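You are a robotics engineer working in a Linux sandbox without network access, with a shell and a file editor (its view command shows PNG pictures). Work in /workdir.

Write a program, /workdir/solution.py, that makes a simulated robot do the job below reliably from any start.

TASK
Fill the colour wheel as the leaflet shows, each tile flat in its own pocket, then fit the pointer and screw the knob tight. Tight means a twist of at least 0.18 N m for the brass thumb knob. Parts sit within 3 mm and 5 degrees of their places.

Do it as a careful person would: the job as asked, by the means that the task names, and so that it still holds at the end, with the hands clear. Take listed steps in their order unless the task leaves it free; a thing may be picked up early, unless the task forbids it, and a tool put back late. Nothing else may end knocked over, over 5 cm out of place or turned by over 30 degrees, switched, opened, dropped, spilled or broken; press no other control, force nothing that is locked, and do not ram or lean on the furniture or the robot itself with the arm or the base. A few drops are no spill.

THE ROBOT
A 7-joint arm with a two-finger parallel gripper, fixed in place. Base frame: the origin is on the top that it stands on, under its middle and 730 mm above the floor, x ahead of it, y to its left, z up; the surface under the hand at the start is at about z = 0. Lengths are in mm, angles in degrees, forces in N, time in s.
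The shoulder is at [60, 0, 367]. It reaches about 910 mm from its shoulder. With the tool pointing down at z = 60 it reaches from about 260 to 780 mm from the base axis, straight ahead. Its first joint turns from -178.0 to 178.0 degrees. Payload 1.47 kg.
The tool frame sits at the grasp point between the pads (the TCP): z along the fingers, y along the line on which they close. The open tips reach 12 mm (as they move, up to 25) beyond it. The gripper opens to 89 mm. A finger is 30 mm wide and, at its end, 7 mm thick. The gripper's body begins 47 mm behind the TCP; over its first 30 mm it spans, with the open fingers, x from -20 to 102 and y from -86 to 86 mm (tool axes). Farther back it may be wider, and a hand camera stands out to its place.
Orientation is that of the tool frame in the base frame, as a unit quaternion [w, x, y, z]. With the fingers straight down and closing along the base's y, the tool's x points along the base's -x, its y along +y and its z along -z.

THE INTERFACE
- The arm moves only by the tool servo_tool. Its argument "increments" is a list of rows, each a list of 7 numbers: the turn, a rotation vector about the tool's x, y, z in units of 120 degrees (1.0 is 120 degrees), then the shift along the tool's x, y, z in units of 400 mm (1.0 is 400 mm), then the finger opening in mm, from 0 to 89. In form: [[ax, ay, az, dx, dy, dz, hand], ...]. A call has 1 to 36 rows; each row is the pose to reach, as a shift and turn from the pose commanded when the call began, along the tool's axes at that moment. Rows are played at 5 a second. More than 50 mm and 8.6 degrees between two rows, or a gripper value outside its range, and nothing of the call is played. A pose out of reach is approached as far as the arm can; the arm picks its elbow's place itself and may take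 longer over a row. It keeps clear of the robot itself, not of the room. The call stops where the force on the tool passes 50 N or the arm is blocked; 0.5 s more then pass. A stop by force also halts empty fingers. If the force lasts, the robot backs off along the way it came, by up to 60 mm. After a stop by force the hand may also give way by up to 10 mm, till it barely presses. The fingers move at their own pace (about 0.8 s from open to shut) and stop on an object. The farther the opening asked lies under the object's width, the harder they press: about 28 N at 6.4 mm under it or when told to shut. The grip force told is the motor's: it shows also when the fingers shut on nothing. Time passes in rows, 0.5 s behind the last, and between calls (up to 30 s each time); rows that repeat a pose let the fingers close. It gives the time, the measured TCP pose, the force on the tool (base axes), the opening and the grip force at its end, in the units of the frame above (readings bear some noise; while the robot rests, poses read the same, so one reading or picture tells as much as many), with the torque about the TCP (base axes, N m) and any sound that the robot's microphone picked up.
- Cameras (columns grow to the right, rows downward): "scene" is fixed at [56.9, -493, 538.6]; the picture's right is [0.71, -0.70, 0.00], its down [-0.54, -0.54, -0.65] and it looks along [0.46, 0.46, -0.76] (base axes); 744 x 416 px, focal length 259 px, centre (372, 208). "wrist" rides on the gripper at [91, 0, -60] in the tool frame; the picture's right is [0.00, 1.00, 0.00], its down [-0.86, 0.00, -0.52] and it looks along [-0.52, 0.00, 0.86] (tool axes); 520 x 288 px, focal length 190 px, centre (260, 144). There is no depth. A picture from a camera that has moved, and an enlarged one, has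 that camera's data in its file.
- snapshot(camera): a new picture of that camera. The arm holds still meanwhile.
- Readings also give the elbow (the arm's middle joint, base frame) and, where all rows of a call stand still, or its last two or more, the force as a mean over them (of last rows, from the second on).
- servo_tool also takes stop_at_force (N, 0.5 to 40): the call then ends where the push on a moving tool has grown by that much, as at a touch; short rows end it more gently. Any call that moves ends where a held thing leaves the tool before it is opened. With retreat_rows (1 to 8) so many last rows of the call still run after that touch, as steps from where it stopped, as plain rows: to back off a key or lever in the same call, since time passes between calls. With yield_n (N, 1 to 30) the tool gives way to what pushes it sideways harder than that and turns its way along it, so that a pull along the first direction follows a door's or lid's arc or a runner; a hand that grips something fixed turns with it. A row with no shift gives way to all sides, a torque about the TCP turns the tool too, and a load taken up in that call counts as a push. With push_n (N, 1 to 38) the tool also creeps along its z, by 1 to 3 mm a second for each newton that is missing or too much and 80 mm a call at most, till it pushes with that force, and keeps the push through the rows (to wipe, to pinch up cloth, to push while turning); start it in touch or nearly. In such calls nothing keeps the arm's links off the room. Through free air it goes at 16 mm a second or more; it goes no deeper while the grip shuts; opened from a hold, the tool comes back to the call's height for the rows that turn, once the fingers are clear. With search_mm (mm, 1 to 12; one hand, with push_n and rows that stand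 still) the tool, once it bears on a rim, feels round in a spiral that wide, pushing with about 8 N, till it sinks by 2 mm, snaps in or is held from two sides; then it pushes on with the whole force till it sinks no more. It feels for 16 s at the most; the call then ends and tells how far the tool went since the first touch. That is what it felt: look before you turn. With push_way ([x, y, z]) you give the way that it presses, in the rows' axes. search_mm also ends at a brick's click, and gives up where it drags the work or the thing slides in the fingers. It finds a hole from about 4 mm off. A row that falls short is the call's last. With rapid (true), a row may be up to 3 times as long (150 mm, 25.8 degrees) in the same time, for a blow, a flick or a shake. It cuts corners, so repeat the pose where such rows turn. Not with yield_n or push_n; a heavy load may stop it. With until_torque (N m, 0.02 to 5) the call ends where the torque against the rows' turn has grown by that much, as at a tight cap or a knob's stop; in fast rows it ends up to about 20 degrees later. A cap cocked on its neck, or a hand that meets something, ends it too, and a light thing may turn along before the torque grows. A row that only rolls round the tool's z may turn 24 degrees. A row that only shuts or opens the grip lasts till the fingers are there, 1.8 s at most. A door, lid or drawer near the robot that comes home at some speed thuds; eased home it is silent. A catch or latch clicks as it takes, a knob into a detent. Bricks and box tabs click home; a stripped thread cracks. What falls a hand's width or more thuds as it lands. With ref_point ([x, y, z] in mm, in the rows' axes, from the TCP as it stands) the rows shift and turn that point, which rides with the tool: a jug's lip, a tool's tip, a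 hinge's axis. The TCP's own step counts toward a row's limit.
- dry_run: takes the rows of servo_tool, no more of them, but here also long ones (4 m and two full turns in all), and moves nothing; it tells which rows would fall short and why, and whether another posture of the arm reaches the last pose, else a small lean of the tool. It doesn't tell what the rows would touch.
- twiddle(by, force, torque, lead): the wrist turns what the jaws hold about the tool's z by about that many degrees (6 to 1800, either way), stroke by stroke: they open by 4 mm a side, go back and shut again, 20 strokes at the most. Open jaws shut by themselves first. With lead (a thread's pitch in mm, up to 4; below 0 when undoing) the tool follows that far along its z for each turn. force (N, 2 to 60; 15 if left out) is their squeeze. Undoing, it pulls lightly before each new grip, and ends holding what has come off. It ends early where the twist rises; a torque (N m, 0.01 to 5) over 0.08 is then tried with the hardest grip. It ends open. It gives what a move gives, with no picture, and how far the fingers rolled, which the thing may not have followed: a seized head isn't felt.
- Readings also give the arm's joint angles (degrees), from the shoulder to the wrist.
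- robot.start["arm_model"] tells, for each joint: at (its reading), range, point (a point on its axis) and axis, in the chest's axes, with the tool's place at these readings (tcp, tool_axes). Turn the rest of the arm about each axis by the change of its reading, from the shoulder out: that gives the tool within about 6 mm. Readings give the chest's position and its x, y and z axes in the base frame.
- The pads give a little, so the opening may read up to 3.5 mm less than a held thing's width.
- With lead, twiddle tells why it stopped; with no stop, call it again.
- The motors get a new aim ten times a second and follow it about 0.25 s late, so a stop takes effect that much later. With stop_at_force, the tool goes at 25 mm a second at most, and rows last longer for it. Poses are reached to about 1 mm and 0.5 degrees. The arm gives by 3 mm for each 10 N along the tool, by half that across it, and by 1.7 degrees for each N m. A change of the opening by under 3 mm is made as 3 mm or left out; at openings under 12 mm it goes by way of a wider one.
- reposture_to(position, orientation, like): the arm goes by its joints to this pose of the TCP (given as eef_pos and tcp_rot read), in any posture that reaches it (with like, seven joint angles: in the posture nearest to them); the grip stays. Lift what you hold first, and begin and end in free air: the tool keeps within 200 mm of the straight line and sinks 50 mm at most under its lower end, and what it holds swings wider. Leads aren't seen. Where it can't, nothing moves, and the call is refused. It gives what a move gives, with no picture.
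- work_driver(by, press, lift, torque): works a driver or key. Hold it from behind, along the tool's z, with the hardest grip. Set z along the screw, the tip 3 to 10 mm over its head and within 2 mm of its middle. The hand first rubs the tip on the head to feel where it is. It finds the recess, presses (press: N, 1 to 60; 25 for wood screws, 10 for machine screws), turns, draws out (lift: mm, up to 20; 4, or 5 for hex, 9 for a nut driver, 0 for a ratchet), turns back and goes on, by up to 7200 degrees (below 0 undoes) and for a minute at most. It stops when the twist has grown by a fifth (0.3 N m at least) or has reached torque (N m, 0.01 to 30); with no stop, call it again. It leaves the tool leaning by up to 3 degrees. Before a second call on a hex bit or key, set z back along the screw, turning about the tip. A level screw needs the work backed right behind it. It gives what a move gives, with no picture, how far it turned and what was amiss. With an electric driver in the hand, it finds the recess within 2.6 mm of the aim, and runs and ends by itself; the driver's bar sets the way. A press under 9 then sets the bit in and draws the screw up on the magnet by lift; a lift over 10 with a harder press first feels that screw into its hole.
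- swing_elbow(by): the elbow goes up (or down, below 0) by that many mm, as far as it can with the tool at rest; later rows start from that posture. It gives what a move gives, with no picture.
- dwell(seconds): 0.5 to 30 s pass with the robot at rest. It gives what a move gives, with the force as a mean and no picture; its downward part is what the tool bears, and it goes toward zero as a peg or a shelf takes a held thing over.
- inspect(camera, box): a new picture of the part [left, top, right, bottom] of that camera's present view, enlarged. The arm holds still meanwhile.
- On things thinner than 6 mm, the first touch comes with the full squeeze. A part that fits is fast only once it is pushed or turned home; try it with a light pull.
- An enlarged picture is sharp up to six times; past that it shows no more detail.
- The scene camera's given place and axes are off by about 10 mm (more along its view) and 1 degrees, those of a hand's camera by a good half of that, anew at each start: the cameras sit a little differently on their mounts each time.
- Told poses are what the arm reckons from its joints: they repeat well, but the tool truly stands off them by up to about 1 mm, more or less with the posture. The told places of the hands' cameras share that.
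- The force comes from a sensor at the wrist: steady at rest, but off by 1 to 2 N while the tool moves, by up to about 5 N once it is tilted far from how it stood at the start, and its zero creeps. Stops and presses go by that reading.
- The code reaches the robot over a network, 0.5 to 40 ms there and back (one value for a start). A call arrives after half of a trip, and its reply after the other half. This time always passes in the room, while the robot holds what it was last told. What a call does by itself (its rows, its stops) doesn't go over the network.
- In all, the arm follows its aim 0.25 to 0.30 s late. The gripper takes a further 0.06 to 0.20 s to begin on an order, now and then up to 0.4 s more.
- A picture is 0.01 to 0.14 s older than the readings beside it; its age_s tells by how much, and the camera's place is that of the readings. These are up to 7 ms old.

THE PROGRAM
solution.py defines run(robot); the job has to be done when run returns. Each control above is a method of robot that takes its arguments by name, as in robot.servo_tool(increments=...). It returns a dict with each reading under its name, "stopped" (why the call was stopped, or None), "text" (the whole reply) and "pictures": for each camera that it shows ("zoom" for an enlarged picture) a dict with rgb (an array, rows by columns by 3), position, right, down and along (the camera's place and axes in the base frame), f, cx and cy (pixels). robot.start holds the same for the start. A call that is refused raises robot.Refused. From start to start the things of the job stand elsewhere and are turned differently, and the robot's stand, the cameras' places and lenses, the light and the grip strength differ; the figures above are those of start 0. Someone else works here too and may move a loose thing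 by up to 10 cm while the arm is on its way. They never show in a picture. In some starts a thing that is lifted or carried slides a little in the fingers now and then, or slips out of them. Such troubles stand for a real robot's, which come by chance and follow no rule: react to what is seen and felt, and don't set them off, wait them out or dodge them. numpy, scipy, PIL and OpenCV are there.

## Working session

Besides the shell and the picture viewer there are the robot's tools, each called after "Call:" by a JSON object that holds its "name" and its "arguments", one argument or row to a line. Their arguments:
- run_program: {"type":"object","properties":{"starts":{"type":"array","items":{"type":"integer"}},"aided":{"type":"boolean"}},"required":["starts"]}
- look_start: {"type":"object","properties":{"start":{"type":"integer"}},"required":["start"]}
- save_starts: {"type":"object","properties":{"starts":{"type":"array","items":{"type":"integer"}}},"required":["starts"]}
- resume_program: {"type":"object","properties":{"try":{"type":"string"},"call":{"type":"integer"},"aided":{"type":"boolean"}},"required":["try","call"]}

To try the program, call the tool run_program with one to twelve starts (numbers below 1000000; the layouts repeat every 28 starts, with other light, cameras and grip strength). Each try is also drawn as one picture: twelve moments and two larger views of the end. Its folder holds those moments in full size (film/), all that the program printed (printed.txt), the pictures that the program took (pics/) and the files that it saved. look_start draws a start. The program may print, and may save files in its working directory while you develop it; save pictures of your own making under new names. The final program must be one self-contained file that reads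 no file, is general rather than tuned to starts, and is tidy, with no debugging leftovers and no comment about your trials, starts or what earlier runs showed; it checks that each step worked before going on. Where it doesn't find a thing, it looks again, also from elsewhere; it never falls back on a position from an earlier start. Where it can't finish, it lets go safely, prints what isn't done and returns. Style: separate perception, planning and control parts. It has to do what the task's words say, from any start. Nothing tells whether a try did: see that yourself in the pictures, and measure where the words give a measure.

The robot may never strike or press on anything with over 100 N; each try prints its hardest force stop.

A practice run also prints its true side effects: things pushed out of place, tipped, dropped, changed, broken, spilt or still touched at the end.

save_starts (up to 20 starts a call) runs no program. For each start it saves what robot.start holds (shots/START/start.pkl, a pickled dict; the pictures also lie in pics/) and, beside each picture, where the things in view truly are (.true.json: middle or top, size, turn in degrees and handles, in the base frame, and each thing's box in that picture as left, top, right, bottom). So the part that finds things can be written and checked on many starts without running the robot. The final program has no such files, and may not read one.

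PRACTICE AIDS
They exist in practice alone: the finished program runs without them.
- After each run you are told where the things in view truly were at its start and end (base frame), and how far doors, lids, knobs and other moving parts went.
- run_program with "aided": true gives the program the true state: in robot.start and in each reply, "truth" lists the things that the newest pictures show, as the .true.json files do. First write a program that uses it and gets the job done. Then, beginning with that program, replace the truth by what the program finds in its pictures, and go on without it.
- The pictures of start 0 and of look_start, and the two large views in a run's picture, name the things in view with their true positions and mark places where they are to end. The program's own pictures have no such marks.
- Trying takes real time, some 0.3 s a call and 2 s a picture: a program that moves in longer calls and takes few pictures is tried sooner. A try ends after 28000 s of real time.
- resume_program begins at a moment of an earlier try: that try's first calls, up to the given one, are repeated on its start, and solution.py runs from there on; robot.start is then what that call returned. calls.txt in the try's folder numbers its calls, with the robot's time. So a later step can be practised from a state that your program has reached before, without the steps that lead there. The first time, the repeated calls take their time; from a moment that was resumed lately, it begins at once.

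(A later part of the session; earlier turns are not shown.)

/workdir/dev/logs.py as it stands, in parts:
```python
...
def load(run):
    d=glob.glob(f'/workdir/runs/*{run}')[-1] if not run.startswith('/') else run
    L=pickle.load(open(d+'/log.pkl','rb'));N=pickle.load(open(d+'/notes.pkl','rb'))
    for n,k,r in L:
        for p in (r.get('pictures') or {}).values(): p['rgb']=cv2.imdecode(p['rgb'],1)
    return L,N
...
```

```bash
cd /workdir && cat dev/src/34_parts.py dev/src/40_planning.py dev/src/50_control.py
```

```text
# ======================================================================================
# Perception: the loose parts
# ======================================================================================

COMPASS = ring(1.0, count=32)[:, :2]


class Palette:
    """Tells colours apart in the light at hand, by taking the mat for grey."""

    def __init__(self, views, mat):
        self.mat = mat
        spots = level_grid((0, 0), 420, 12, 0).reshape(-1, 3)
        spots = apply(mat, spots[np.abs(spots[:, 1]) < MAT_SIZE[1] / 2 - 15])[None]
        seen = np.vstack([view.read(view.rgb, view.project(spots))[view.shows(view.project(spots))]
                          for view in views]) + 1
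        darker = seen[seen.min(axis=1) < np.percentile(seen.min(axis=1), 55)]
        self.gains = 1 / np.median(darker / darker.mean(axis=1, keepdims=True), axis=0)

    def colours(self, view, blur=0.8):
        return chroma(cv2.GaussianBlur(view.rgb, (0, 0), blur) * self.gains)

    def wood(self, view, colours):
        """The colour that the table has in this view."""
        usual = np.array([0.11, 0.29], np.float32)
        pixels = np.dstack(np.meshgrid(*(np.arange(0, size, 4) for size in colours.shape[1::-1])))
        beyond = (np.abs(apply(inv(self.mat), view.back_project(pixels, 0))[..., :2])
                  - np.array(MAT_SIZE) / 2).max(axis=2)
        picked = colours[::4, ::4][(beyond > 10) & (beyond < 200)]
        picked = picked[norm(picked - usual, axis=1) < 0.09]
        return np.median(picked, axis=0) if len(picked) > 200 else None


def off_paint(name, colours):
    """How far colours lie off a tile's hue, and how strong they are beside its paint."""
    paint = chroma(np.array(TILE_COLOURS[name], np.float32))
    return colours @ unit(paint[::-1] * (-1, 1)), colours @ paint / (paint @ paint)


def colour_misfit(name, colour):
    """How unlike a tile's paint a colour is; gloss may make it paler, but keeps its hue."""
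    sideways, strength = off_paint(name, colour)
    return float(np.hypot(sideways / 0.02, np.log(max(strength, 0.01)) / 0.25))


def brassiness(colours, wood):
    """Positive where the colour is a deeper or greener yellow than the table's."""
    deeper = (colours - (0.0, 0.17) if wood is None else colours - wood) @ unit(np.array([-0.35, 1.0]))
    return np.minimum(deeper - 0.055, colours[..., 1] - 0.8 * np.abs(colours[..., 0]))


def darkness(view):
    return -np.log(view.rgb.max(axis=2) + 12)


def mask_of(name, view, colours, wood):
    """Where a view has the look of this part, and the areas in square mm that it may cover."""
    if name == "pointer":
        dark = cv2.morphologyEx(cv2.GaussianBlur(darkness(view), (0, 0), 0.7), cv2.MORPH_TOPHAT,
                                np.ones_like(view.disc(36)))
        return ((dark > 0.3) & (colours @ (0.6, 0.8) < 0.13)).astype(np.uint8), (1200, 7000)
    if name == "knob":
        mask = cv2.morphologyEx((brassiness(colours, wood) > 0).astype(np.uint8), cv2.MORPH_CLOSE, view.disc(3))
        return cv2.morphologyEx(mask, cv2.MORPH_OPEN, view.disc(5)), (350, 1600)
    sideways, strength = off_paint(name, colours)
    mask = (np.abs(sideways) < (0.04 if is_tint(name) else 0.06)) & (strength > 0.5) & (strength < 2)
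    if wood is not None:
        mask &= norm(colours - wood, axis=2) > 0.04
    mask = cv2.morphologyEx(mask.astype(np.uint8), cv2.MORPH_CLOSE, np.ones((3, 3)))
    return cv2.morphologyEx(mask, cv2.MORPH_OPEN, view.disc(3, least=5)), (1200, 6000)


@dataclass
class Blob:
    """A patch of a view that may be a part."""
    view: View
    outline: np.ndarray
    colour: np.ndarray
    place: np.ndarray

    def extents(self):
        """How far the patch reaches in each direction, and where nothing hides its end."""
        reach = self.outline @ COMPASS.T
        ends = self.outline[reach.argmax(axis=0)]
        return reach.max(axis=0), self.view.shows(ends[:, None] + 2.5 * COMPASS[::4]).all(axis=1)


def find_blobs(names, view, palette):
    """Yields the name and the patch for all that looks like one of these parts and shows well."""
    colours = palette.colours(view)
    wood = palette.wood(view, colours)
    for name in names:
        mask, (least, most) = mask_of(name, view, colours, wood)
        for contour in cv2.findContours(mask & view.free, cv2.RETR_EXTERNAL, cv2.CHAIN_APPROX_NONE)[0]:
            hull = cv2.convexHull(contour)[:, 0].astype(float)
            ground = view.back_project(hull, MAT_TOP + 6)
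            if least < cv2.contourArea(ground[:, :2].astype(np.float32)) < most:
                inside = cv2.drawContours(np.zeros_like(mask), [contour], 0, 1, -1) & mask
                blob = Blob(view, hull, np.median(colours[inside > 0], axis=0),
                            (ground.min(axis=0) + ground.max(axis=0)) / 2)
                if blob.extents()[1].mean() > 0.6:
                    yield name, blob


def lying_turns(tilts, spins):
    """Orientations with each of the tilts in all directions, and each of the spins."""
    axes = [axis for tilt in tilts for axis in ring(tilt, count=12 if tilt % 180 else 1)]
    return np.array([turn(*axis) @ turn(z=spin) for axis in axes for spin in spins])


TILE_TURNS = lying_turns((0, 20), range(0, 360, 10))
POINTER_TURNS = lying_turns((0,), range(0, 180, 6))
KNOB_TURNS = lying_turns((0, 20, 40, 60, 90, 180), (0,))


def fit_outline(name, blobs):
    """The pose at which a part best fills the outlines of its patches, and the misfit in mm."""
    turns, tilt_spread = {"pointer": (POINTER_TURNS, 3), "knob": (KNOB_TURNS, 90)}.get(name, (TILE_TURNS, 15))
    corners = np.vstack(convex_pieces(name))
    middle = (corners.min(axis=0) + corners.max(axis=0)) / 2
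    anchor = np.mean([blob.place for blob in blobs], axis=0)
    extents = [blob.extents() for blob in blobs]

    def misses(points):
        return [((blob.view.project(points) @ COMPASS[clear].T).max(axis=-2) - reach[clear])
                * blob.view.pixel_size(blob.place) for blob, (reach, clear) in zip(blobs, extents)]

    def cost(errors, axis):
        return np.log1p(errors ** 2).mean(axis=-1) + 0.03 * (angle_between(axis, UP) / tilt_spread) ** 2

    def refine(orientation):
        def placed(values):
            return shift(*anchor) @ nudge(values) @ orientation @ shift(*-middle)

        def residuals(values):
            return np.concatenate(misses(apply(placed(values), corners)))

        values = solve(residuals, np.zeros(6), (30, 30, 6 * len(blobs) ** 2, tilt_spread, tilt_spread, 20), 1.5)
        return placed(values), float(np.sqrt(np.expm1(cost(residuals(values), placed(values)[:3, 2]))))

    rough = misses((corners - middle) @ turns[:, :3, :3].transpose(0, 2, 1) + anchor)
    centred = [errors - errors @ COMPASS[clear] @ np.linalg.pinv(COMPASS[clear])
               for errors, (_, clear) in zip(rough, extents)]
    likeliest = np.argsort(cost(np.hstack(centred), turns[:, :3, 2]))[:3 * len(blobs)]
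    return min((refine(turns[index]) for index in likeliest), key=lambda result: result[1])


@dataclass
class Sighting:
    """A part as one view shows it; the lower the doubt, the better shape and colour match."""
    name: str
    blob: Blob
    pose: np.ndarray
    doubt: float


def sight_parts(names, view, palette, where):
    """The sightings of these parts in a view, at places that the function where accepts."""
    sightings = []
    for name, blob in find_blobs(names, view, palette):
        colour_doubt = colour_misfit(name, blob.colour) if name in TILE_COLOURS else 0.0
        if colour_doubt < 4.5 and where(blob):
            placed, misfit = fit_outline(name, [blob])
            allowed = (1.5 if name == "pointer" else 0.6) + 0.25 * view.pixel_size(blob.place)
            hidden = 1 - blob.extents()[1].mean()
            doubt = 0.6 * colour_doubt + misfit / allowed + 3 * hidden
            if misfit < 2.5 * allowed and -15 < placed[2, 3] < 70:
                sightings.append(Sighting(name, blob, placed, doubt))
    return sightings


def assign_parts(names, sightings):
    """Shares the sighted things out among the parts, one each; gives each part's best sighting."""
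    things = []
    for sighting in sorted(sightings, key=lambda sighting: sighting.doubt):
        if sighting.name in names:
            same = [thing for thing in things if norm(thing[0].blob.place - sighting.blob.place) < 24]
            if same:
                same[0].append(sighting)
            else:
                things.append([sighting])
    unseen = 5.0
    doubts = [[min((s.doubt for s in thing if s.name == name), default=unseen) for thing in things]
              for name in names]
    doubts = np.minimum(np.reshape(doubts, (len(names), len(things))), unseen)
    return {names[row]: next(s for s in things[column] if s.name == names[row])
            for row, column in zip(*linear_sum_assignment(doubts)) if doubts[row, column] < unseen}


# ======================================================================================
# Planning: reach and clearance
# ======================================================================================

DOWNWARD = turn(x=180)
ROW_SHIFT, ROW_TURN = 45.0, 8.0


class Arm:
    """The arm's kinematics, for many poses at once."""

    def __init__(self, start):
        model = start["arm_model"]
        chest = pose(np.array(start["chest axes"]).T, start["chest position"])
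        self.rest = np.array(model["at"])
        self.limits = np.array(model["range"])
        self.points = apply(chest, model["point"])
        self.axes = unit(np.array(model["axis"]) @ chest[:3, :3].T)
        self.tool = chest @ pose(np.array(model["tool_axes"]).T, model["tcp"])
        self.shoulder = self.points[0]

    def forward(self, joints):
        """The tool's pose and each joint's point and axis."""
        rotation, offset = np.eye(3)[None], np.zeros((len(joints), 3))
        points, axes = [], []
        for angle, point, axis in zip(np.radians(joints - self.rest).T, self.points, self.axes):
            points.append(rotation @ point + offset)
            axes.append(np.broadcast_to(rotation @ axis, offset.shape))
            rotation = rotation @ Rotation.from_rotvec(angle[:, None] * axis).as_matrix()
            offset = points[-1] - rotation @ point
        moved = np.tile(np.eye(4), (len(joints), 1, 1))
        moved[:, :3, :3], moved[:, :3, 3] = rotation, offset
        return moved @ self.tool, np.stack(points, 1), np.stack(axes, 1)

    def inverse(self, tools):
        """Elbow-up joint angles for these poses, the joints' points, and which are reached."""
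        polar = self.to_polar(tools)
        joints = np.tile([0.0, 20, 0, 120, 0, 40, 0], (len(tools), 1))
        joints[:, 0], joints[:, 6] = polar[:, 0], -polar[:, 3]
        upright = 1e-4 * np.array([0, 0, 1, 0, 0.5, 0, 0])
        for _ in range(30):
            reached, points, axes = self.forward(joints)
            turned = tools[:, :3, :3] @ reached[:, :3, :3].transpose(0, 2, 1)
            error = np.c_[(tools - reached)[:, :3, 3] / 300, Rotation.from_matrix(turned).as_rotvec()]
            effect = np.concatenate([np.cross(axes, reached[:, None, :3, 3] - points) / 300, axes], 2)
            step = np.linalg.solve(effect @ effect.transpose(0, 2, 1) + np.diag(upright + 2e-3),
                                   effect @ error[..., None] - (upright * np.radians(joints))[..., None])
            step = np.degrees(step[..., 0])
            joints += step / np.maximum(1, np.abs(step).max(axis=1, keepdims=True) / 20)
            joints = np.clip(joints, self.limits[:, 0], self.limits[:, 1])
        return joints, points, norm(error, axis=1) < 0.004

    def strain(self, joints):
        """A cost that grows as the arm nears its limits, stretches out or twists."""
        _, _, roll, elbow, forearm, _, hand = np.abs(joints.T)
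        return (np.maximum(elbow - 172, 0) * 2 + np.maximum(38 - elbow, 0) * 2
                + np.maximum(-35 - joints[:, 1], 0) + np.maximum(hand - 110, 0) * 0.5
                + hand * 0.02 + (roll + forearm) * 0.08)

    def to_polar(self, tools):
        """Bearing, radius and height about the shoulder, the hand's twist, and its lean."""
        offsets = tools[:, :2, 3] - self.shoulder[:2]
        bearings = bearing(offsets.T)
        local = Rotation.from_euler("z", -bearings[:, None], degrees=True).as_matrix() @ tools[:, :3, :3]
        lean = unit(np.cross(-UP, local[:, :, 2])) * angle_between(-UP, local[:, :, 2])[:, None]
        upright = Rotation.from_rotvec(-lean, degrees=True).as_matrix() @ local
        return np.c_[bearings, norm(offsets, axis=1), tools[:, 2, 3],
                     bearing(upright[:, :, 0].T), lean[:, :2]]

    def from_polar(self, polar):
        around, radius, height, twist = polar[:, :4].T
        rotations = (Rotation.from_euler("z", around[:, None], degrees=True)
                     * Rotation.from_rotvec(np.c_[polar[:, 4:], 0 * around], degrees=True)
                     * Rotation.from_euler("z", twist[:, None], degrees=True))
        tools = np.tile(np.eye(4), (len(polar), 1, 1))
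        tools[:, :3, :3] = rotations.as_matrix() @ DOWNWARD[:3, :3]
        tools[:, :3, 3] = np.c_[self.shoulder[0] + radius * np.cos(np.radians(around)),
                                self.shoulder[1] + radius * np.sin(np.radians(around)), height]
        return tools


@dataclass
class Solid:
    """A box about its pose whose sides are grown by a radius; with no width, a cylinder."""
    pose: np.ndarray
    half: tuple
    radius: float = 0.0

    def distance(self, points):
        beyond = np.abs((points - self.pose[:3, 3]) @ self.pose[:3, :3]) - self.half
        sideways = (norm(np.maximum(beyond[..., :2], 0), axis=-1)
                    + np.minimum(beyond[..., :2].max(axis=-1), 0) - self.radius)
        return (np.hypot(np.maximum(sideways, 0), np.maximum(beyond[..., 2], 0))
                + np.minimum(np.maximum(sideways, beyond[..., 2]), 0))


def block(frame, xs, ys, zs):
    low, high = np.array([xs, ys, zs], float).T
    return Solid(frame @ shift(*(low + high) / 2), tuple((high - low) / 2))


def cylinder(frame, radius, bottom, top):
    return Solid(frame @ shift(z=(bottom + top) / 2), (0, 0, (top - bottom) / 2), radius)


TABLE = block(np.eye(4), (-2000, 2000), (-2000, 2000), (-100, 0))
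ROBOT_STAND = [block(np.eye(4), (-142, 142), (-137, 227), (0, 107)),
               cylinder(shift(60, 0), 78, 100, 440), cylinder(shift(-100, 190), 50, 100, 1000)]


def wheel_solids(wheel):
    return [cylinder(wheel, WHEEL_RADIUS, 0, WALL_TOP), cylinder(wheel, PILLAR_RADIUS, 0, PILLAR_TOP),
            cylinder(wheel, STUD_RADIUS + 2, 0, STUD_TOP)]


def mat_solids(mat):
    """The mat, and the space well beyond its ends and far side, where walls may stand."""
    x, y = np.array(MAT_SIZE) / 2
    far, up = 2000, (-100, 2000)
    return [block(mat, (-x, x), (-y, y), (-MAT_TOP, 0)), block(mat, (-far, far), (y + 210, far), up),
            block(mat, (x + 240, far), (-far, far), up), block(mat, (-far, -x - 240), (-far, far), up)]


def steps_between(start, end, longest=ROW_SHIFT, widest=ROW_TURN):
    """Poses along the straight way from start to end, no more than one row apart."""
    step = difference(start, end)
    count = int(np.ceil(max(norm(step[:3]) / longest, norm(step[3:]) / widest, 1e-3)))
    return [start @ nudge(step * k / count) for k in range(1, count + 1)]


class Planner:
    """Chooses poses and routes that the arm reaches and that keep clear of the given solids."""

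    def __init__(self, arm):
        self.arm = arm

    def assess(self, tools, spheres, solids):
        """For each tool pose: the room left round the spheres and the arm, and the strain."""
        joints, points, reached = self.arm.inverse(tools)
        centres = spheres[:, :3] @ tools[:, :3, :3].transpose(0, 2, 1) + tools[:, None, :3, 3]
        forearm = [points[:, 3] + (points[:, 4] - points[:, 3]) * part for part in (0, 0.5, 0.75, 1)]
        centres = np.concatenate([centres, np.stack(forearm + [points[:, 6]], 1)], 1)
        radii = np.r_[spheres[:, 3], 90, 55, 55, 55, 55]
        room = np.min([(solid.distance(centres) - radii).min(axis=1) for solid in solids], axis=0)
        return room, np.where(reached, self.arm.strain(joints), np.inf)

    def viewpoint(self, mount, target, distance, direction, twist, opening, solids):
        """A tool pose that shows the target above the fingers, from about this direction."""
        sight = (mount @ turn(x=12))[:3, 2]
        leans = [(0, 0)] + [point[:2] for lean in (12, 24, 36, 48) for point in ring(lean, count=8)]
        offset = np.asarray(target[:2]) - self.arm.shoulder[:2]
        polar = np.array([(bearing(offset), 1, 0, spin, *lean)
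                          for spin in np.arange(-120, 121, 15) for lean in leans])
        costs, poses = [], []
        for scale in (1.0, 1.3, 1.7):
            tools = self.arm.from_polar(polar)
            backwards = -tools[:, :3, :3] @ sight
            tools[:, :3, 3] = target + backwards * distance * scale - tools[:, :3, :3] @ mount[:3, 3]
            poses.append(tools)
            costs.append(angle_between(backwards, direction) + 0.5 * norm(polar[:, 4:], axis=1)
                         + 0.15 * np.abs(self.arm.to_polar(tools)[:, 3] - twist) + 40 * (scale - 1))
        poses, costs = np.concatenate(poses), np.concatenate(costs)
        best, best_cost = None, np.inf
        for batch in np.array_split(np.argsort(costs), 20):
            if costs[batch[0]] >= best_cost:
                break
            room, strain = self.assess(poses[batch], hand_spheres(opening), solids)
            totals = np.where(room > 15, costs[batch] + strain, np.inf)
            if totals.min() < best_cost:
                best, best_cost = poses[batch[totals.argmin()]], totals.min()
        if best is None:
            raise Setback(f"no pose to look at {np.round(target)} from")
        return best

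    def route(self, start, goal, spheres, solids):
        """The rows of a short, low way from start to goal that keeps clear of the solids."""
        first, last = self.arm.to_polar(np.array([start, goal]))
        top = max(first[2], last[2])
        shapes = itertools.product((0, top, top + 30, top + 70, top + 150, 340), (0, 90, -90), (0, 70))
        routes = [self.trace(first, last, *shape) for shape in shapes]
        lengths = [np.r_[0, np.cumsum(norm(np.diff(route[:, :3, 3], axis=0), axis=1))] for route in routes]
        effort = [length[-1] + 3 * route[:, 2, 3].max() for length, route in zip(lengths, routes)]
        best, least_lack = None, 8.0
        for index in np.argsort(effort, kind="stable"):
            route, length = routes[index], lengths[index]
            room, strain = self.assess(route, spheres, solids)
            wanted = np.minimum(np.minimum(room[0] + 0.1 * length, 10) - 1,
                                room[-1] + 0.1 * (length[-1] - length) - 1)
            lack = np.max(wanted - room) if np.isfinite(strain[1:]).all() else np.inf
            if lack < least_lack:
                best, least_lack = route, lack
            if lack <= 0:
                break
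        if best is None:
            raise Setback(f"no clear way to {np.round(goal[:3, 3])}")
        return self.thin_out(best)

    def trace(self, first, last, height, bow, stand_off):
        """Close poses that rise to a height, cross over with an outward bow, and come down."""
        lifted, arrived = first.copy(), last.copy()
        for end in (lifted, arrived):
            end[1] += stand_off * (end[1] < 330)
            end[2] = max(end[2], height)
        ends = self.arm.from_polar(np.array([lifted, arrived]))
        count = int(max(apart(*ends)[0] / 12, np.abs(arrived - lifted)[[0, 3, 4, 5]].sum() / 2.5)) + 2
        part = np.linspace(0, 1, count)[:, None]
        across = lifted + (arrived - lifted) * part
        straight = ends[0] + (ends[1] - ends[0]) * part[..., None]
        across[:, :2] = self.arm.to_polar(straight)[:, :2]
        across[:, 1] += bow * np.sin(np.pi * part[:, 0])
        rise = np.linspace(first, lifted, int(norm(lifted - first) / 12) + 2)
        fall = np.linspace(arrived, last, int(norm(last - arrived) / 12) + 2)
        return self.arm.from_polar(np.vstack([rise, across, fall]))

    @staticmethod
    def thin_out(route):
        """Keeps poses a row apart, and the doubled ones that mark the corners."""
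        rows = [route[0]]
        for here, onward in zip(route[1:], route[2:]):
            distance, angle = apart(rows[-1], onward)
            corner = max(apart(here, onward)) < 1e-3 and max(apart(rows[-1], here)) > 1e-3
            if distance > ROW_SHIFT or angle > ROW_TURN or corner:
                rows += [here] * (2 if corner else 1)
        return rows[1:] + [route[-1]]


# ======================================================================================
# Control
# ======================================================================================

class Hand:
    """Moves the tool, works the fingers and takes pictures."""

    def __init__(self, robot, arm):
        self.robot, self.arm = robot, arm
        self.read(robot.start)
        self.aim, self.asked_opening = self.tool, self.opening
        self.told_mount = inv(self.tool) @ camera_pose(robot.start["pictures"]["wrist"])
        self.mount_error = np.eye(4)

    @property
    def mount(self):
        return self.told_mount @ self.mount_error

    def read(self, reply):
        rotation = Rotation.from_quat(np.roll(reply["tcp_rot"], -1))
        self.tool = pose(rotation.as_matrix(), reply["eef_pos"])
        self.opening, self.joints = reply["opening"], np.array(reply["joint angles"])
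        self.force, self.torque = np.array(reply["wrist_force"]), np.array(reply["wrist_torque"])
        return reply

    def rows(self, poses):
        steps = [difference(self.aim, target) for target in poses]
        return [[*(step[3:] / 120).tolist(), *(step[:3] / 400).tolist(), float(self.asked_opening)]
                for step in steps]

    def play(self, poses, **options):
        """Plays the poses as rows, in as many calls as needed; returns why it stopped, if it did."""
        while poses:
            near = itertools.takewhile(lambda target: apart(self.aim, target)[1] < 160, poses[:36])
            count = len(list(near))
            reply = self.read(self.robot.servo_tool(increments=self.rows(poses[:count]), **options))
            self.aim, poses = poses[count - 1], poses[count:]
            distance, angle = apart(self.aim, self.tool)
            if reply["stopped"] or distance > 4 or angle > 2.5:
                self.aim = self.tool
                return reply["stopped"] or "fell short"
        self.aim = self.aim @ nudge(0.25 * difference(self.aim, self.tool))
        return None

    def follow(self, poses, opening=None):
        """Moves through free air and comes to rest."""
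        self.asked_opening = self.asked_opening if opening is None else opening
        stopped = self.play(poses + poses[-1:])
        if stopped:
            raise Setback(f"a move ended early: {stopped}")

    def move(self, goal, opening=None):
        self.follow(steps_between(self.aim, goal), opening)

    def feel(self, goal, force=5.0):
        """Moves slowly towards the goal; returns whether something was touched on the way."""
        return self.play(steps_between(self.aim, goal, longest=4.0), stop_at_force=force) is not None

    def set_opening(self, opening):
        self.asked_opening = opening
        self.play([self.aim] * 3)

    def straighten(self, goal=None):
        """Brings the arm into its plain elbow-up posture, with the tool at goal or where it is."""
        goal = self.tool if goal is None else goal
        joints = self.arm.inverse(goal[None])[0][0]
        try:
            reply = self.read(self.robot.reposture_to(
                position=goal[:3, 3].tolist(), like=joints.tolist(),
                orientation=np.roll(Rotation.from_matrix(goal[:3, :3]).as_quat(), 1).tolist()))
        except self.robot.Refused:
            return
        self.aim = self.tool if reply["stopped"] else goal

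    def look(self, target=None, height=None):
        """A view from the hand camera, enlarged to show this many mm about the target if given."""
        if target is None:
            picture = self.robot.snapshot(camera="wrist")["pictures"]["wrist"]
        else:
            lens = self.robot.start["pictures"]["wrist"]
            size = np.array(lens["rgb"].shape[1::-1])
            local = apply(inv(self.tool @ self.mount), target)
            middle = lens["f"] * local[:2] / local[2] + (lens["cx"], lens["cy"])
            half = size / 2 * np.clip(lens["f"] * height / local[2] / size[1], 1 / 6, 1)
            middle = np.clip(middle, half, size - half)
            box = np.round(np.r_[middle - half, middle + half]).astype(int).tolist()
            picture = self.robot.inspect(camera="wrist", box=box)["pictures"]["zoom"]
        told = camera_pose(picture)
        return View(picture, told @ self.mount_error, told @ inv(self.told_mount), self.opening)

    def look_from_scene(self):
        picture = self.robot.snapshot(camera="scene")["pictures"]["scene"]
        return View(picture, camera_pose(picture))
```

```bash
cd /workdir; cat dev/survey_job.py dev/logshim.py dev/logs.py dev/build.py dev/t2.py dev/t6.py dev/fake.py
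```

```text
def run(robot):
    arm=Arm(robot.start); hand=Hand(robot,arm); plan=Planner(arm)
    pic=robot.start['pictures']['scene']; scene=View(pic,camera_pose(pic))
    wheel=find_wheel(scene); mat=find_mat([scene],wheel)
    solids=[TABLE,*ROBOT_STAND,*wheel_solids(wheel),*mat_solids(mat),block(mat@shift(0,195,-12)@turn(x=57),(-300,300),(0,330),(-200,0))]
    pol=arm.to_polar(hand.tool[None]); pol[0,1:3]=360,340
    g=hand.tool.copy(); g[:3,3]=arm.from_polar(pol)[0,:3,3]; hand.move(g,89)
    pol[0,3]=90*np.sign(pol[0,3]); hand.straighten(arm.from_polar(pol)[0])
    def see(target,dist,direction,twist):
        goal=plan.viewpoint(hand.mount,target,dist,direction,twist,89,solids)
        hand.follow(plan.route(hand.aim,goal,hand_spheres(89),solids))
        if abs(hand.joints[2])>30: hand.straighten(goal)
    views=[];guesses=[];sg=np.sign(pol[0,3])
    for off,dist,tw in ((0,300,90),(50,200,45),(0,260,0),(-50,200,-45),(0,300,-90)):
        see(apply(mat@shift(*apply(inv(mat),wheel[:3,3])),(off,0,28)),dist,UP,tw*sg)
        v=hand.look(); w=find_wheel(v)
        if w is not None: views.append(v);guesses.append(w);wheel=w
    hand.mount_error,wheel,shares=calibrate_mount(views,guesses)
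    print('mount',np.round(difference(np.eye(4),hand.mount_error),2),np.round(wheel[:2,3],1),round(bearing(wheel[:,0])-90,2),np.round(shares,2))
    NOTES.append(dict(mount_error=hand.mount_error,wheel=wheel,mat=mat))
    for x in (-420,-140,140,420)[::int(sg)]:
        see(apply(mat,(x,0,0)),380,UP,-90*sg); hand.look()
    see(apply(mat,(-380*sg,-200,0)),380,UP,0); hand.look()
    hand.look_from_scene()
import pickle as _pk, time as _tm, traceback as _tb
class _Proxy:
    def __init__(s, r):
        s.r=r; s.Refused=r.Refused; s.start=r.start; s.log=[]; s.keep('start',{},r.start)
    def keep(s,name,kw,rep):
        rep=dict(rep)
        if 'pictures' in rep and rep['pictures']:
            rep['pictures']={k:{**p,'rgb':cv2.imencode('.png',p['rgb'])[1]} for k,p in rep['pictures'].items()}
        s.log.append((name,kw,rep))
    def __getattr__(s,name):
        def call(**kw):
            try: rep=getattr(s.r,name)(**kw)
            except s.r.Refused as e:
                s.log.append((name,kw,{'refused':str(e)})); print('REFUSED',name,str(e)[:200]); raise
            s.keep(name,kw,rep); return rep
        return call
_run=run
NOTES=[]
def run(robot):
    global PROXY
    PROXY=p=_Proxy(robot); t=_tm.time()
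    try: _run(p)
    except Exception: print(_tb.format_exc())
    finally:
        _pk.dump(p.log,open('log.pkl','wb')); _pk.dump(NOTES,open('notes.pkl','wb'))
        print('calls',len(p.log),'real',round(_tm.time()-t),'cpu',round(_tm.process_time()))
import pickle,glob,sys,json,re
sys.path.insert(0,'/workdir/dev')
from sol import *
np.set_printoptions(precision=2,suppress=True,linewidth=170)
def load(run):
    d=glob.glob(f'/workdir/runs/*{run}')[-1] if not run.startswith('/') else run
    L=pickle.load(open(d+'/log.pkl','rb'));N=pickle.load(open(d+'/notes.pkl','rb'))
    for n,k,r in L:
        for p in (r.get('pictures') or {}).values(): p['rgb']=cv2.imdecode(p['rgb'],1)
    return L,N
def tool_of(r): return pose(Rotation.from_quat(np.roll(r['tcp_rot'],-1)).as_matrix(),r['eef_pos'])
def views_of(L,err):
    st=L[0][2];tm=inv(tool_of(st))@camera_pose(st['pictures']['wrist']);out={};op=89
    for i,(n,k,r) in enumerate(L):
        op=r.get('opening',op)
        if i and r.get('pictures'):
            p=list(r['pictures'].values())[0];c=camera_pose(p)
            out[i]=View(p,c) if k.get('camera')=='scene' else View(p,c@err,c@inv(tm),op)
    return out
def bgr(v,sc=1):
    im=v.rgb[...,::-1].astype('u1').copy()
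    return im if sc==1 else cv2.resize(im,None,fx=sc,fy=sc,interpolation=cv2.INTER_CUBIC)
def mont(ims,cols,f='/workdir/dev/a.png'):
    h,w=ims[0].shape[:2];ims=[cv2.resize(i if i.ndim==3 else cv2.cvtColor(i,cv2.COLOR_GRAY2BGR),(w,h),interpolation=cv2.INTER_AREA) for i in ims]
    while len(ims)%cols: ims.append(np.zeros_like(ims[0]))
    cv2.imwrite(f,np.vstack([np.hstack(ims[i:i+cols]) for i in range(0,len(ims),cols)]))
def truth(s):
    T={}
    for c in ('scene','wrist'):
        for t in json.load(open(f'/workdir/shots/{s%28}/pics/000_{c}.true.json'))['things']: T[t['name'].removesuffix(' tile')]=t
    return T
def dots(im,v,P,col=(0,255,0),sc=1,r=0.8):
    for u in (v.project(P)+.5)*sc-.5:
        if abs(u).max()<1e4: cv2.circle(im,(int(u[0]*16),int(u[1]*16)),int(r*16),col,-1,cv2.LINE_AA,4)
    return im
import glob,sys
# build.py [extra files...]  -> solution.py ; dev/sol.py always holds the plain program
src=''.join(open(f).read() for f in sorted(glob.glob('/workdir/dev/src/*.py'))).rstrip()+'\n'
open('/workdir/dev/sol.py','w').write(src)
if len(sys.argv)>1:
    extra=[] if sys.argv[1]=='final' else sys.argv[1:]
    open('/workdir/solution.py','w').write(src+''.join('\n\n'+open('/workdir/dev/'+f).read() for f in extra))
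print(src.count('\n'),'lines')
import sys;sys.path.insert(0,'dev')
from logs import *
RUNS=['013_start9','013_start24']+[f'014_start{s}' for s in (27,1,6,11,12,15,20,8)]
if __name__=='__main__':
  ims=[]
  for r in RUNS:
    L,N=load(r);V=[v for v in views_of(L,N[0]['mount_error']).values() if v.tool is not None];w=N[0]['wheel']
    t=time.time() if 0 else 0
    for i,v in enumerate(V[:5]):
        if find_wheel(v) is None: ims.append(bgr(v));print('nowheel',r,i)
    mat=find_mat(V,w);images=[woodiness(v) for v in V];out=[]
    C=box_corners((-0.5,0.5),(-0.5,0.5),(0,))[[0,1,3,2]]*(*MAT_SIZE,0)
    for k in range(4):
        P,D=sample_edges(C[k:k+1],np.roll(C,-1,0)[k:k+1],5);n=np.cross(UP,D[0]);e=[]
        for v,im in zip(V,images):
            E=find_edges(v,im,(P,D),mat,25,.2)
            e+=list((apply(inv(mat),v.back_project(E.pixels,12))-C[k])@n)
        out.append(np.median(e))
    print(r,np.round(mat[:2,3]),round(bearing(mat[:,1]),1),np.array(out),MAT_SIZE[0]+out[0]+out[2],MAT_SIZE[1]+out[1]+out[3])
  mont(ims,3)
import sys,time;sys.path.insert(0,'dev')
from logs import *
from t2 import RUNS
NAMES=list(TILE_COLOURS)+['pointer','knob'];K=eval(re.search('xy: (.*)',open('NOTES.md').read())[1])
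for r in RUNS:
    s0=int(r.split('start')[1]);L,N=load(r);V=[v for v in views_of(L,N[0]['mount_error']).values() if v.tool is not None];w=N[0]['wheel'];mat=find_mat(V[:5],w);T=truth(s0)
    lf=find_leaflet(V[:5],mat);pal=Palette(V[:5],mat);t=time.time()
    big=ROBOT_STAND+wheel_solids(w)+[block(lf,(-215,215),(-10,300),(-100,5))]
    def where(b):
        P=b.place+(b.view.eye-b.place)*np.linspace(0,.8,40)[:,None];q=apply(inv(mat),b.place)
        return abs(q[0])<640 and -400<q[1]<300 and angle_between(b.view.eye-b.place,UP)<50 and min(s.distance(P).min() for s in big)>0
    S=[s for v in V[5:] for s in sight_parts(NAMES,v,pal,where)];A=assign_parts(NAMES,S)
    print(r,np.round(difference(mat,lf@turn(x=-60))[[0,1,5]]),len(S),'missing',[n for n in NAMES if n not in A],round(time.time()-t,1),'maxdoubt',sorted([(round(float(a.doubt),1),n) for n,a in A.items()])[-3:])
    for n,a in A.items():
        if n in T:
            c=apply(a.pose,((3 if is_tint(n) else 6.5),0,12.5));e=c-T[n]['centre'];y=wrap(bearing(a.pose[:,0])-90-T[n]['yaw'])
            if norm(e[:2])>6 or abs(y)>12 or abs(tilt_of(a.pose)-T[n]['tilt'])>14: print('   ',n,np.round(e),round(y),round(tilt_of(a.pose)),T[n]['tilt'],round(a.doubt,1))
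        elif n in('knob','pointer'): print('     ',n,np.round(a.pose[:3,3]-([*K[s0],0] if n=='knob' else mat[:3,3])),round(tilt_of(a.pose)),round(a.doubt,1),end='')
    print()
# a kinematic stand-in for the robot, to catch plain errors offline
import sys,pickle;sys.path.insert(0,'/workdir/dev')
from sol import *
import time
st=pickle.load(open(f'/workdir/shots/{sys.argv[1]}/start.pkl','rb'))
arm=Arm(st);plan=Planner(arm)
class R: start=st
hand=Hand(R,arm)
pic=st['pictures']['scene']; scene=View(pic,camera_pose(pic))
wheel=find_wheel(scene); mat=find_mat([scene],wheel)
solids=[TABLE,*ROBOT_STAND,*wheel_solids(wheel),*mat_solids(mat),block(mat@shift(0,195,-12)@turn(x=57),(-300,300),(0,330),(-200,0))]
pol=arm.to_polar(hand.tool[None]);print(pol,apart(arm.from_polar(pol)[0],hand.tool)); pol[0,1:4]=360,340,90
cur=arm.from_polar(pol)[0]
for tgt,dist,tw in [(apply(wheel,(o,0,28)),d,t) for o,d,t in ((0,300,90),(70,200,45),(0,260,0),(-70,200,-45),(0,300,-90))]+[(apply(mat,(x,-40,0)),380,0) for x in (-420,-140,140,420)]:
    t=time.time();g=plan.viewpoint(hand.mount,tgt,dist,UP,tw,89,solids);t1=time.time()
    r=plan.route(cur,g,hand_spheres(89),solids);a=np.array([apart(p,q) for p,q in zip([cur]+r,r)]);cur=g
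    print(np.round(arm.to_polar(g[None])[0]),np.round(arm.inverse(g[None])[0][0]),len(r),a.max(0).round(1),round(t1-t,2),round(time.time()-t1,2))
```

View /workdir/start0/pics/000_scene.png

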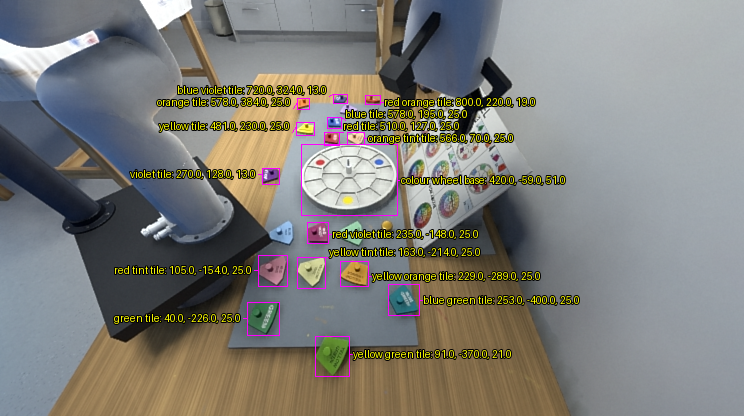

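```bash
cd /workdir && ls runs; ls runs/009_start3 runs/009_start3/* | head -60; cat dev/xlib.py | head -120; python - <<'E'
import pickle,cv2,numpy as np
L=pickle.load(open('runs/009_start3/log.pkl','rb'))
print([(l['tag'],l['pic']['rgb'].shape,round(l['pic']['f']),np.round(l['p'],1),l['op']) for l in L])
ims=[cv2.resize(l['pic']['rgb'][...,::-1],(520,288)) for l in L]
while len(ims)%3: ims.append(ims[0]*0)
cv2.imwrite('dev/a.png',np.vstack([np.hstack(ims[i:i+3]) for i in range(0,len(ims),3)]))
E
```

```text
002_start1
004_start3
005_start1
006_start3
007_start3
008_start3
009_start3
010_start1
010_start11
010_start12
010_start20
010_start24
010_start6
011_start24
012_start24
013_start24
013_start9
014_start1
014_start11
014_start12
014_start15
014_start20
014_start27
014_start6
014_start8
runs/009_start3/calls.txt
runs/009_start3/film.png
runs/009_start3/log.pkl
runs/009_start3/printed.txt
runs/009_start3/solution.py

runs/009_start3:
calls.txt
film
film.png
log.pkl
pics
printed.txt
solution.py

runs/009_start3/film:
00_0s.png
01_6s.png
02_6s.png
03_14s.png
04_20s.png
05_28s.png
06_28s.png
07_33s.png
08_39s.png
09_45s.png
10_45s.png
11_45s.png

runs/009_start3/pics:
000_scene.json
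000_scene.png
000_wrist.json
000_wrist.png
004_zoom.json
004_zoom.png
006_zoom.json
006_zoom.png
008_zoom.json
008_zoom.png
011_zoom.json
011_zoom.png
016_zoom.json
016_zoom.png
018_zoom.json
018_zoom.png
020_zoom.json
020_zoom.png
022_zoom.json
022_zoom.png
026_zoom.json
026_zoom.png
028_zoom.json
028_zoom.png
030_zoom.json
030_zoom.png
033_zoom.json
033_zoom.png
037_zoom.json
037_zoom.png
import numpy as np, pickle, time
from scipy.spatial.transform import Rotation as Rot
def q2R(q): return Rot.from_quat([q[1],q[2],q[3],q[0]]).as_matrix()
def Rz(a): return Rot.from_euler('z',a,degrees=True).as_matrix()
def Ry(a): return Rot.from_euler('y',a,degrees=True).as_matrix()
def Rx(a): return Rot.from_euler('x',a,degrees=True).as_matrix()
def down(yaw,tilt=0,roll=0):
    # yaw: azimuth of the tool's x (camera side)
    return Rz(yaw)@np.diag([1,-1,-1.])@Ry(tilt)@Rx(roll)
class X:
    def __init__(s,robot):
        s.r=robot; s.log=[]; s.upd(robot.start); s.hand=s.last['opening']
    def upd(s,r):
        s.last=r; s.p=np.array(r['eef_pos']); s.R=q2R(r['tcp_rot']); s.q=np.array(r['joint angles'])
        return r
    def rows(s,p,R,hand=None,step=45,turn=8,hold=1):
        if hand is not None: s.hand=hand
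        d=s.R.T@(np.array(p,float)-s.p); w=Rot.from_matrix(s.R.T@R).as_rotvec(degrees=True)
        n=int(max(1,np.ceil(np.linalg.norm(d)/step),np.ceil(np.linalg.norm(w)/turn)))
        rows=[[*map(float,w*k/n/120),*map(float,d*k/n/400),float(s.hand)] for k in range(1,n+1)]
        return rows+[rows[-1]]*hold
    def go(s,p,R,hand=None,step=45,turn=8,hold=1,**kw):
        r=s.upd(s.r.servo_tool(increments=s.rows(p,R,hand,step,turn,hold),**kw))
        e=np.degrees(Rot.from_matrix(s.R.T@R).magnitude())
        print('go',np.round(p,1),'err',np.round(s.p-p,1),round(e,2),'q',s.q,'F',r['wrist_force'],'op',r['opening'],r['stopped'] or '')
        return r
    def cam(s):
        if not hasattr(s,'mount'):
            st=s.r.start; c=st['pictures']['wrist']; R=q2R(st['tcp_rot'])
            s.mount=(R.T@(c['position']-st['eef_pos']),R.T@np.array([c['right'],c['down'],c['along']]).T)
        return s.p+s.R@s.mount[0], s.R@s.mount[1]
    def zoom(s,P,size,tag=''):
        c,Rc=s.cam(); v=Rc.T@(np.array(P)-c); u=260+190.4*v[0]/v[2]; w=144+190.4*v[1]/v[2]
        h=max(24,min(144,190.4*size/2/v[2])); wd=h*520/288
        u=np.clip(u,wd,520-wd); w=np.clip(w,h,288-h)
        r=s.r.inspect(camera='wrist',box=[int(u-wd),int(w-h),int(u+wd),int(w+h)])
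        s.log.append(dict(tag=tag,pic=r['pictures']['zoom'],p=s.p,R=s.R,q=s.q,op=s.last['opening']))
    def snap(s,cam='wrist',tag=''):
        r=s.r.snapshot(camera=cam)
        s.log.append(dict(tag=tag,pic=r['pictures'][cam],p=s.p,R=s.R,q=s.q,op=s.last['opening']))
    def szoom(s,P,size,tag=''):
        c=s.r.start['pictures']['scene']; Rc=np.array([c['right'],c['down'],c['along']]).T
        v=Rc.T@(np.array(P)-c['position']); u=372+c['f']*v[0]/v[2]; w=208+c['f']*v[1]/v[2]
        h=max(35,min(208,c['f']*size/2/v[2])); wd=h*744/416
        u=np.clip(u,wd,744-wd); w=np.clip(w,h,416-h)
        r=s.r.inspect(camera='scene',box=[int(u-wd),int(w-h),int(u+wd),int(w+h)])
        s.log.append(dict(tag=tag,pic=r['pictures']['zoom'],p=s.p,R=s.R,q=s.q,op=s.last['opening']))
    def save(s): pickle.dump(s.log,open('log.pkl','wb'))
PT=np.array([[60,0,367],[60,0,367],[60,0,660],[112.5,0,660],[35,0,1002.5],[35,0,1002.5],[-41,0,1099.5]],float)
AX=np.array([[0,0,1],[0,1,0]]*3+[[0,0,1]],float)
def fk(q):
    R=np.eye(3);t=np.zeros(3);P=[];A=[]
    for i in range(7):
        P.append(R@PT[i]+t);A.append(R@AX[i])
        r=Rot.from_rotvec(AX[i]*np.radians(q[i])).as_matrix()
        t=t+R@(PT[i]-r@PT[i]);R=R@r
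    return R@np.array([-41,0,1249.3])+t,R@np.diag([-1,-1,1.]),np.array(P),np.array(A)
def ik(p,R):
    p=np.array(p,float)
    az=np.degrees(np.arctan2(p[1],p[0]-60));yaw=np.degrees(np.arctan2(R[1,0],R[0,0]))
    q=np.array([az,20,0,120,0,40,(az-yaw+180)%360-180.])
    W=np.array([0,0,1,0,.3,0,0.])
    for it in range(100):
        a,Ra,P,A=fk(q)
        e=np.r_[(p-a)/300,Rot.from_matrix(R@Ra.T).as_rotvec()]
        J=np.vstack([np.cross(A,a-P).T/300,A.T])
        dq=np.linalg.solve(J.T@J+np.diag(W)*1e-4+1e-3*np.eye(7),J.T@e-1e-4*W*np.radians(q))
        q=q+np.degrees(dq/max(1,abs(dq).max()/.3))
    return q,np.linalg.norm(e)*300
def R2q(R):
    x,y,z,w=Rot.from_matrix(R).as_quat();return [float(w),float(x),float(y),float(z)]
def jump(s,p,R):
    q,e=ik(p,R);t=s.last['time_s']
    try: r=s.upd(s.r.reposture_to(position=[float(v) for v in p],orientation=R2q(R),like=[float(v) for v in q]))
    except s.r.Refused as ex: print('refused',np.round(p),np.round(q),round(e,1),ex);return False
    print('jump',np.round(p),'err',np.round(s.p-p,1),'want',np.round(q),'got',np.round(s.q),'dt',round(r['time_s']-t,1),r['stopped'] or '');return True
X.jump=jump
[('knob', (288, 520, 3), 722, array([ 359. , -118.1,   92.7]), 88.8), ('knob', (288, 520, 3), 811, array([ 359.1, -198.7,   61.9]), 88.8), ('knob', (288, 520, 3), 806, array([ 358.8, -197.7,   62.7]), 88.8), ('knob', (288, 520, 3), 868, array([ 346.3, -213.3,   61.6]), 88.8), ('pre', (288, 520, 3), 478, array([264. , 449.7,  79.9]), 40.0), ('open', (288, 520, 3), 391, array([264.6, 449.4,  48. ]), 40.0), ('shut', (288, 520, 3), 392, array([264.8, 450.2,  48.2]), 13.7), ('held', (288, 520, 3), 393, array([263.5, 449.7, 130.7]), 13.7), ('over', (288, 520, 3), 340, array([262.5, 171.9,  81.8]), 13.7), ('in', (288, 520, 3), 313, array([262.2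, 172.3,  70.3]), 13.7), ('rel', (288, 520, 3), 313, array([262.2, 172.3,  70.2]), 25.9), ('after', (288, 520, 3), 448, array([262.5, 172.5, 130.5]), 25.9), ('open', (288, 520, 3), 365, array([434.5, 544.7,  43.8]), 50.0), ('shut', (288, 520, 3), 368, array([434.7, 544.8,  44.2]), 24.1), ('held', (288, 520, 3), 368, array([436. , 544.6, 150.1]), 24.1), ('over', (288, 520, 3), 488, array([310.2, 254.7, 118.5]), 24.1)]
```

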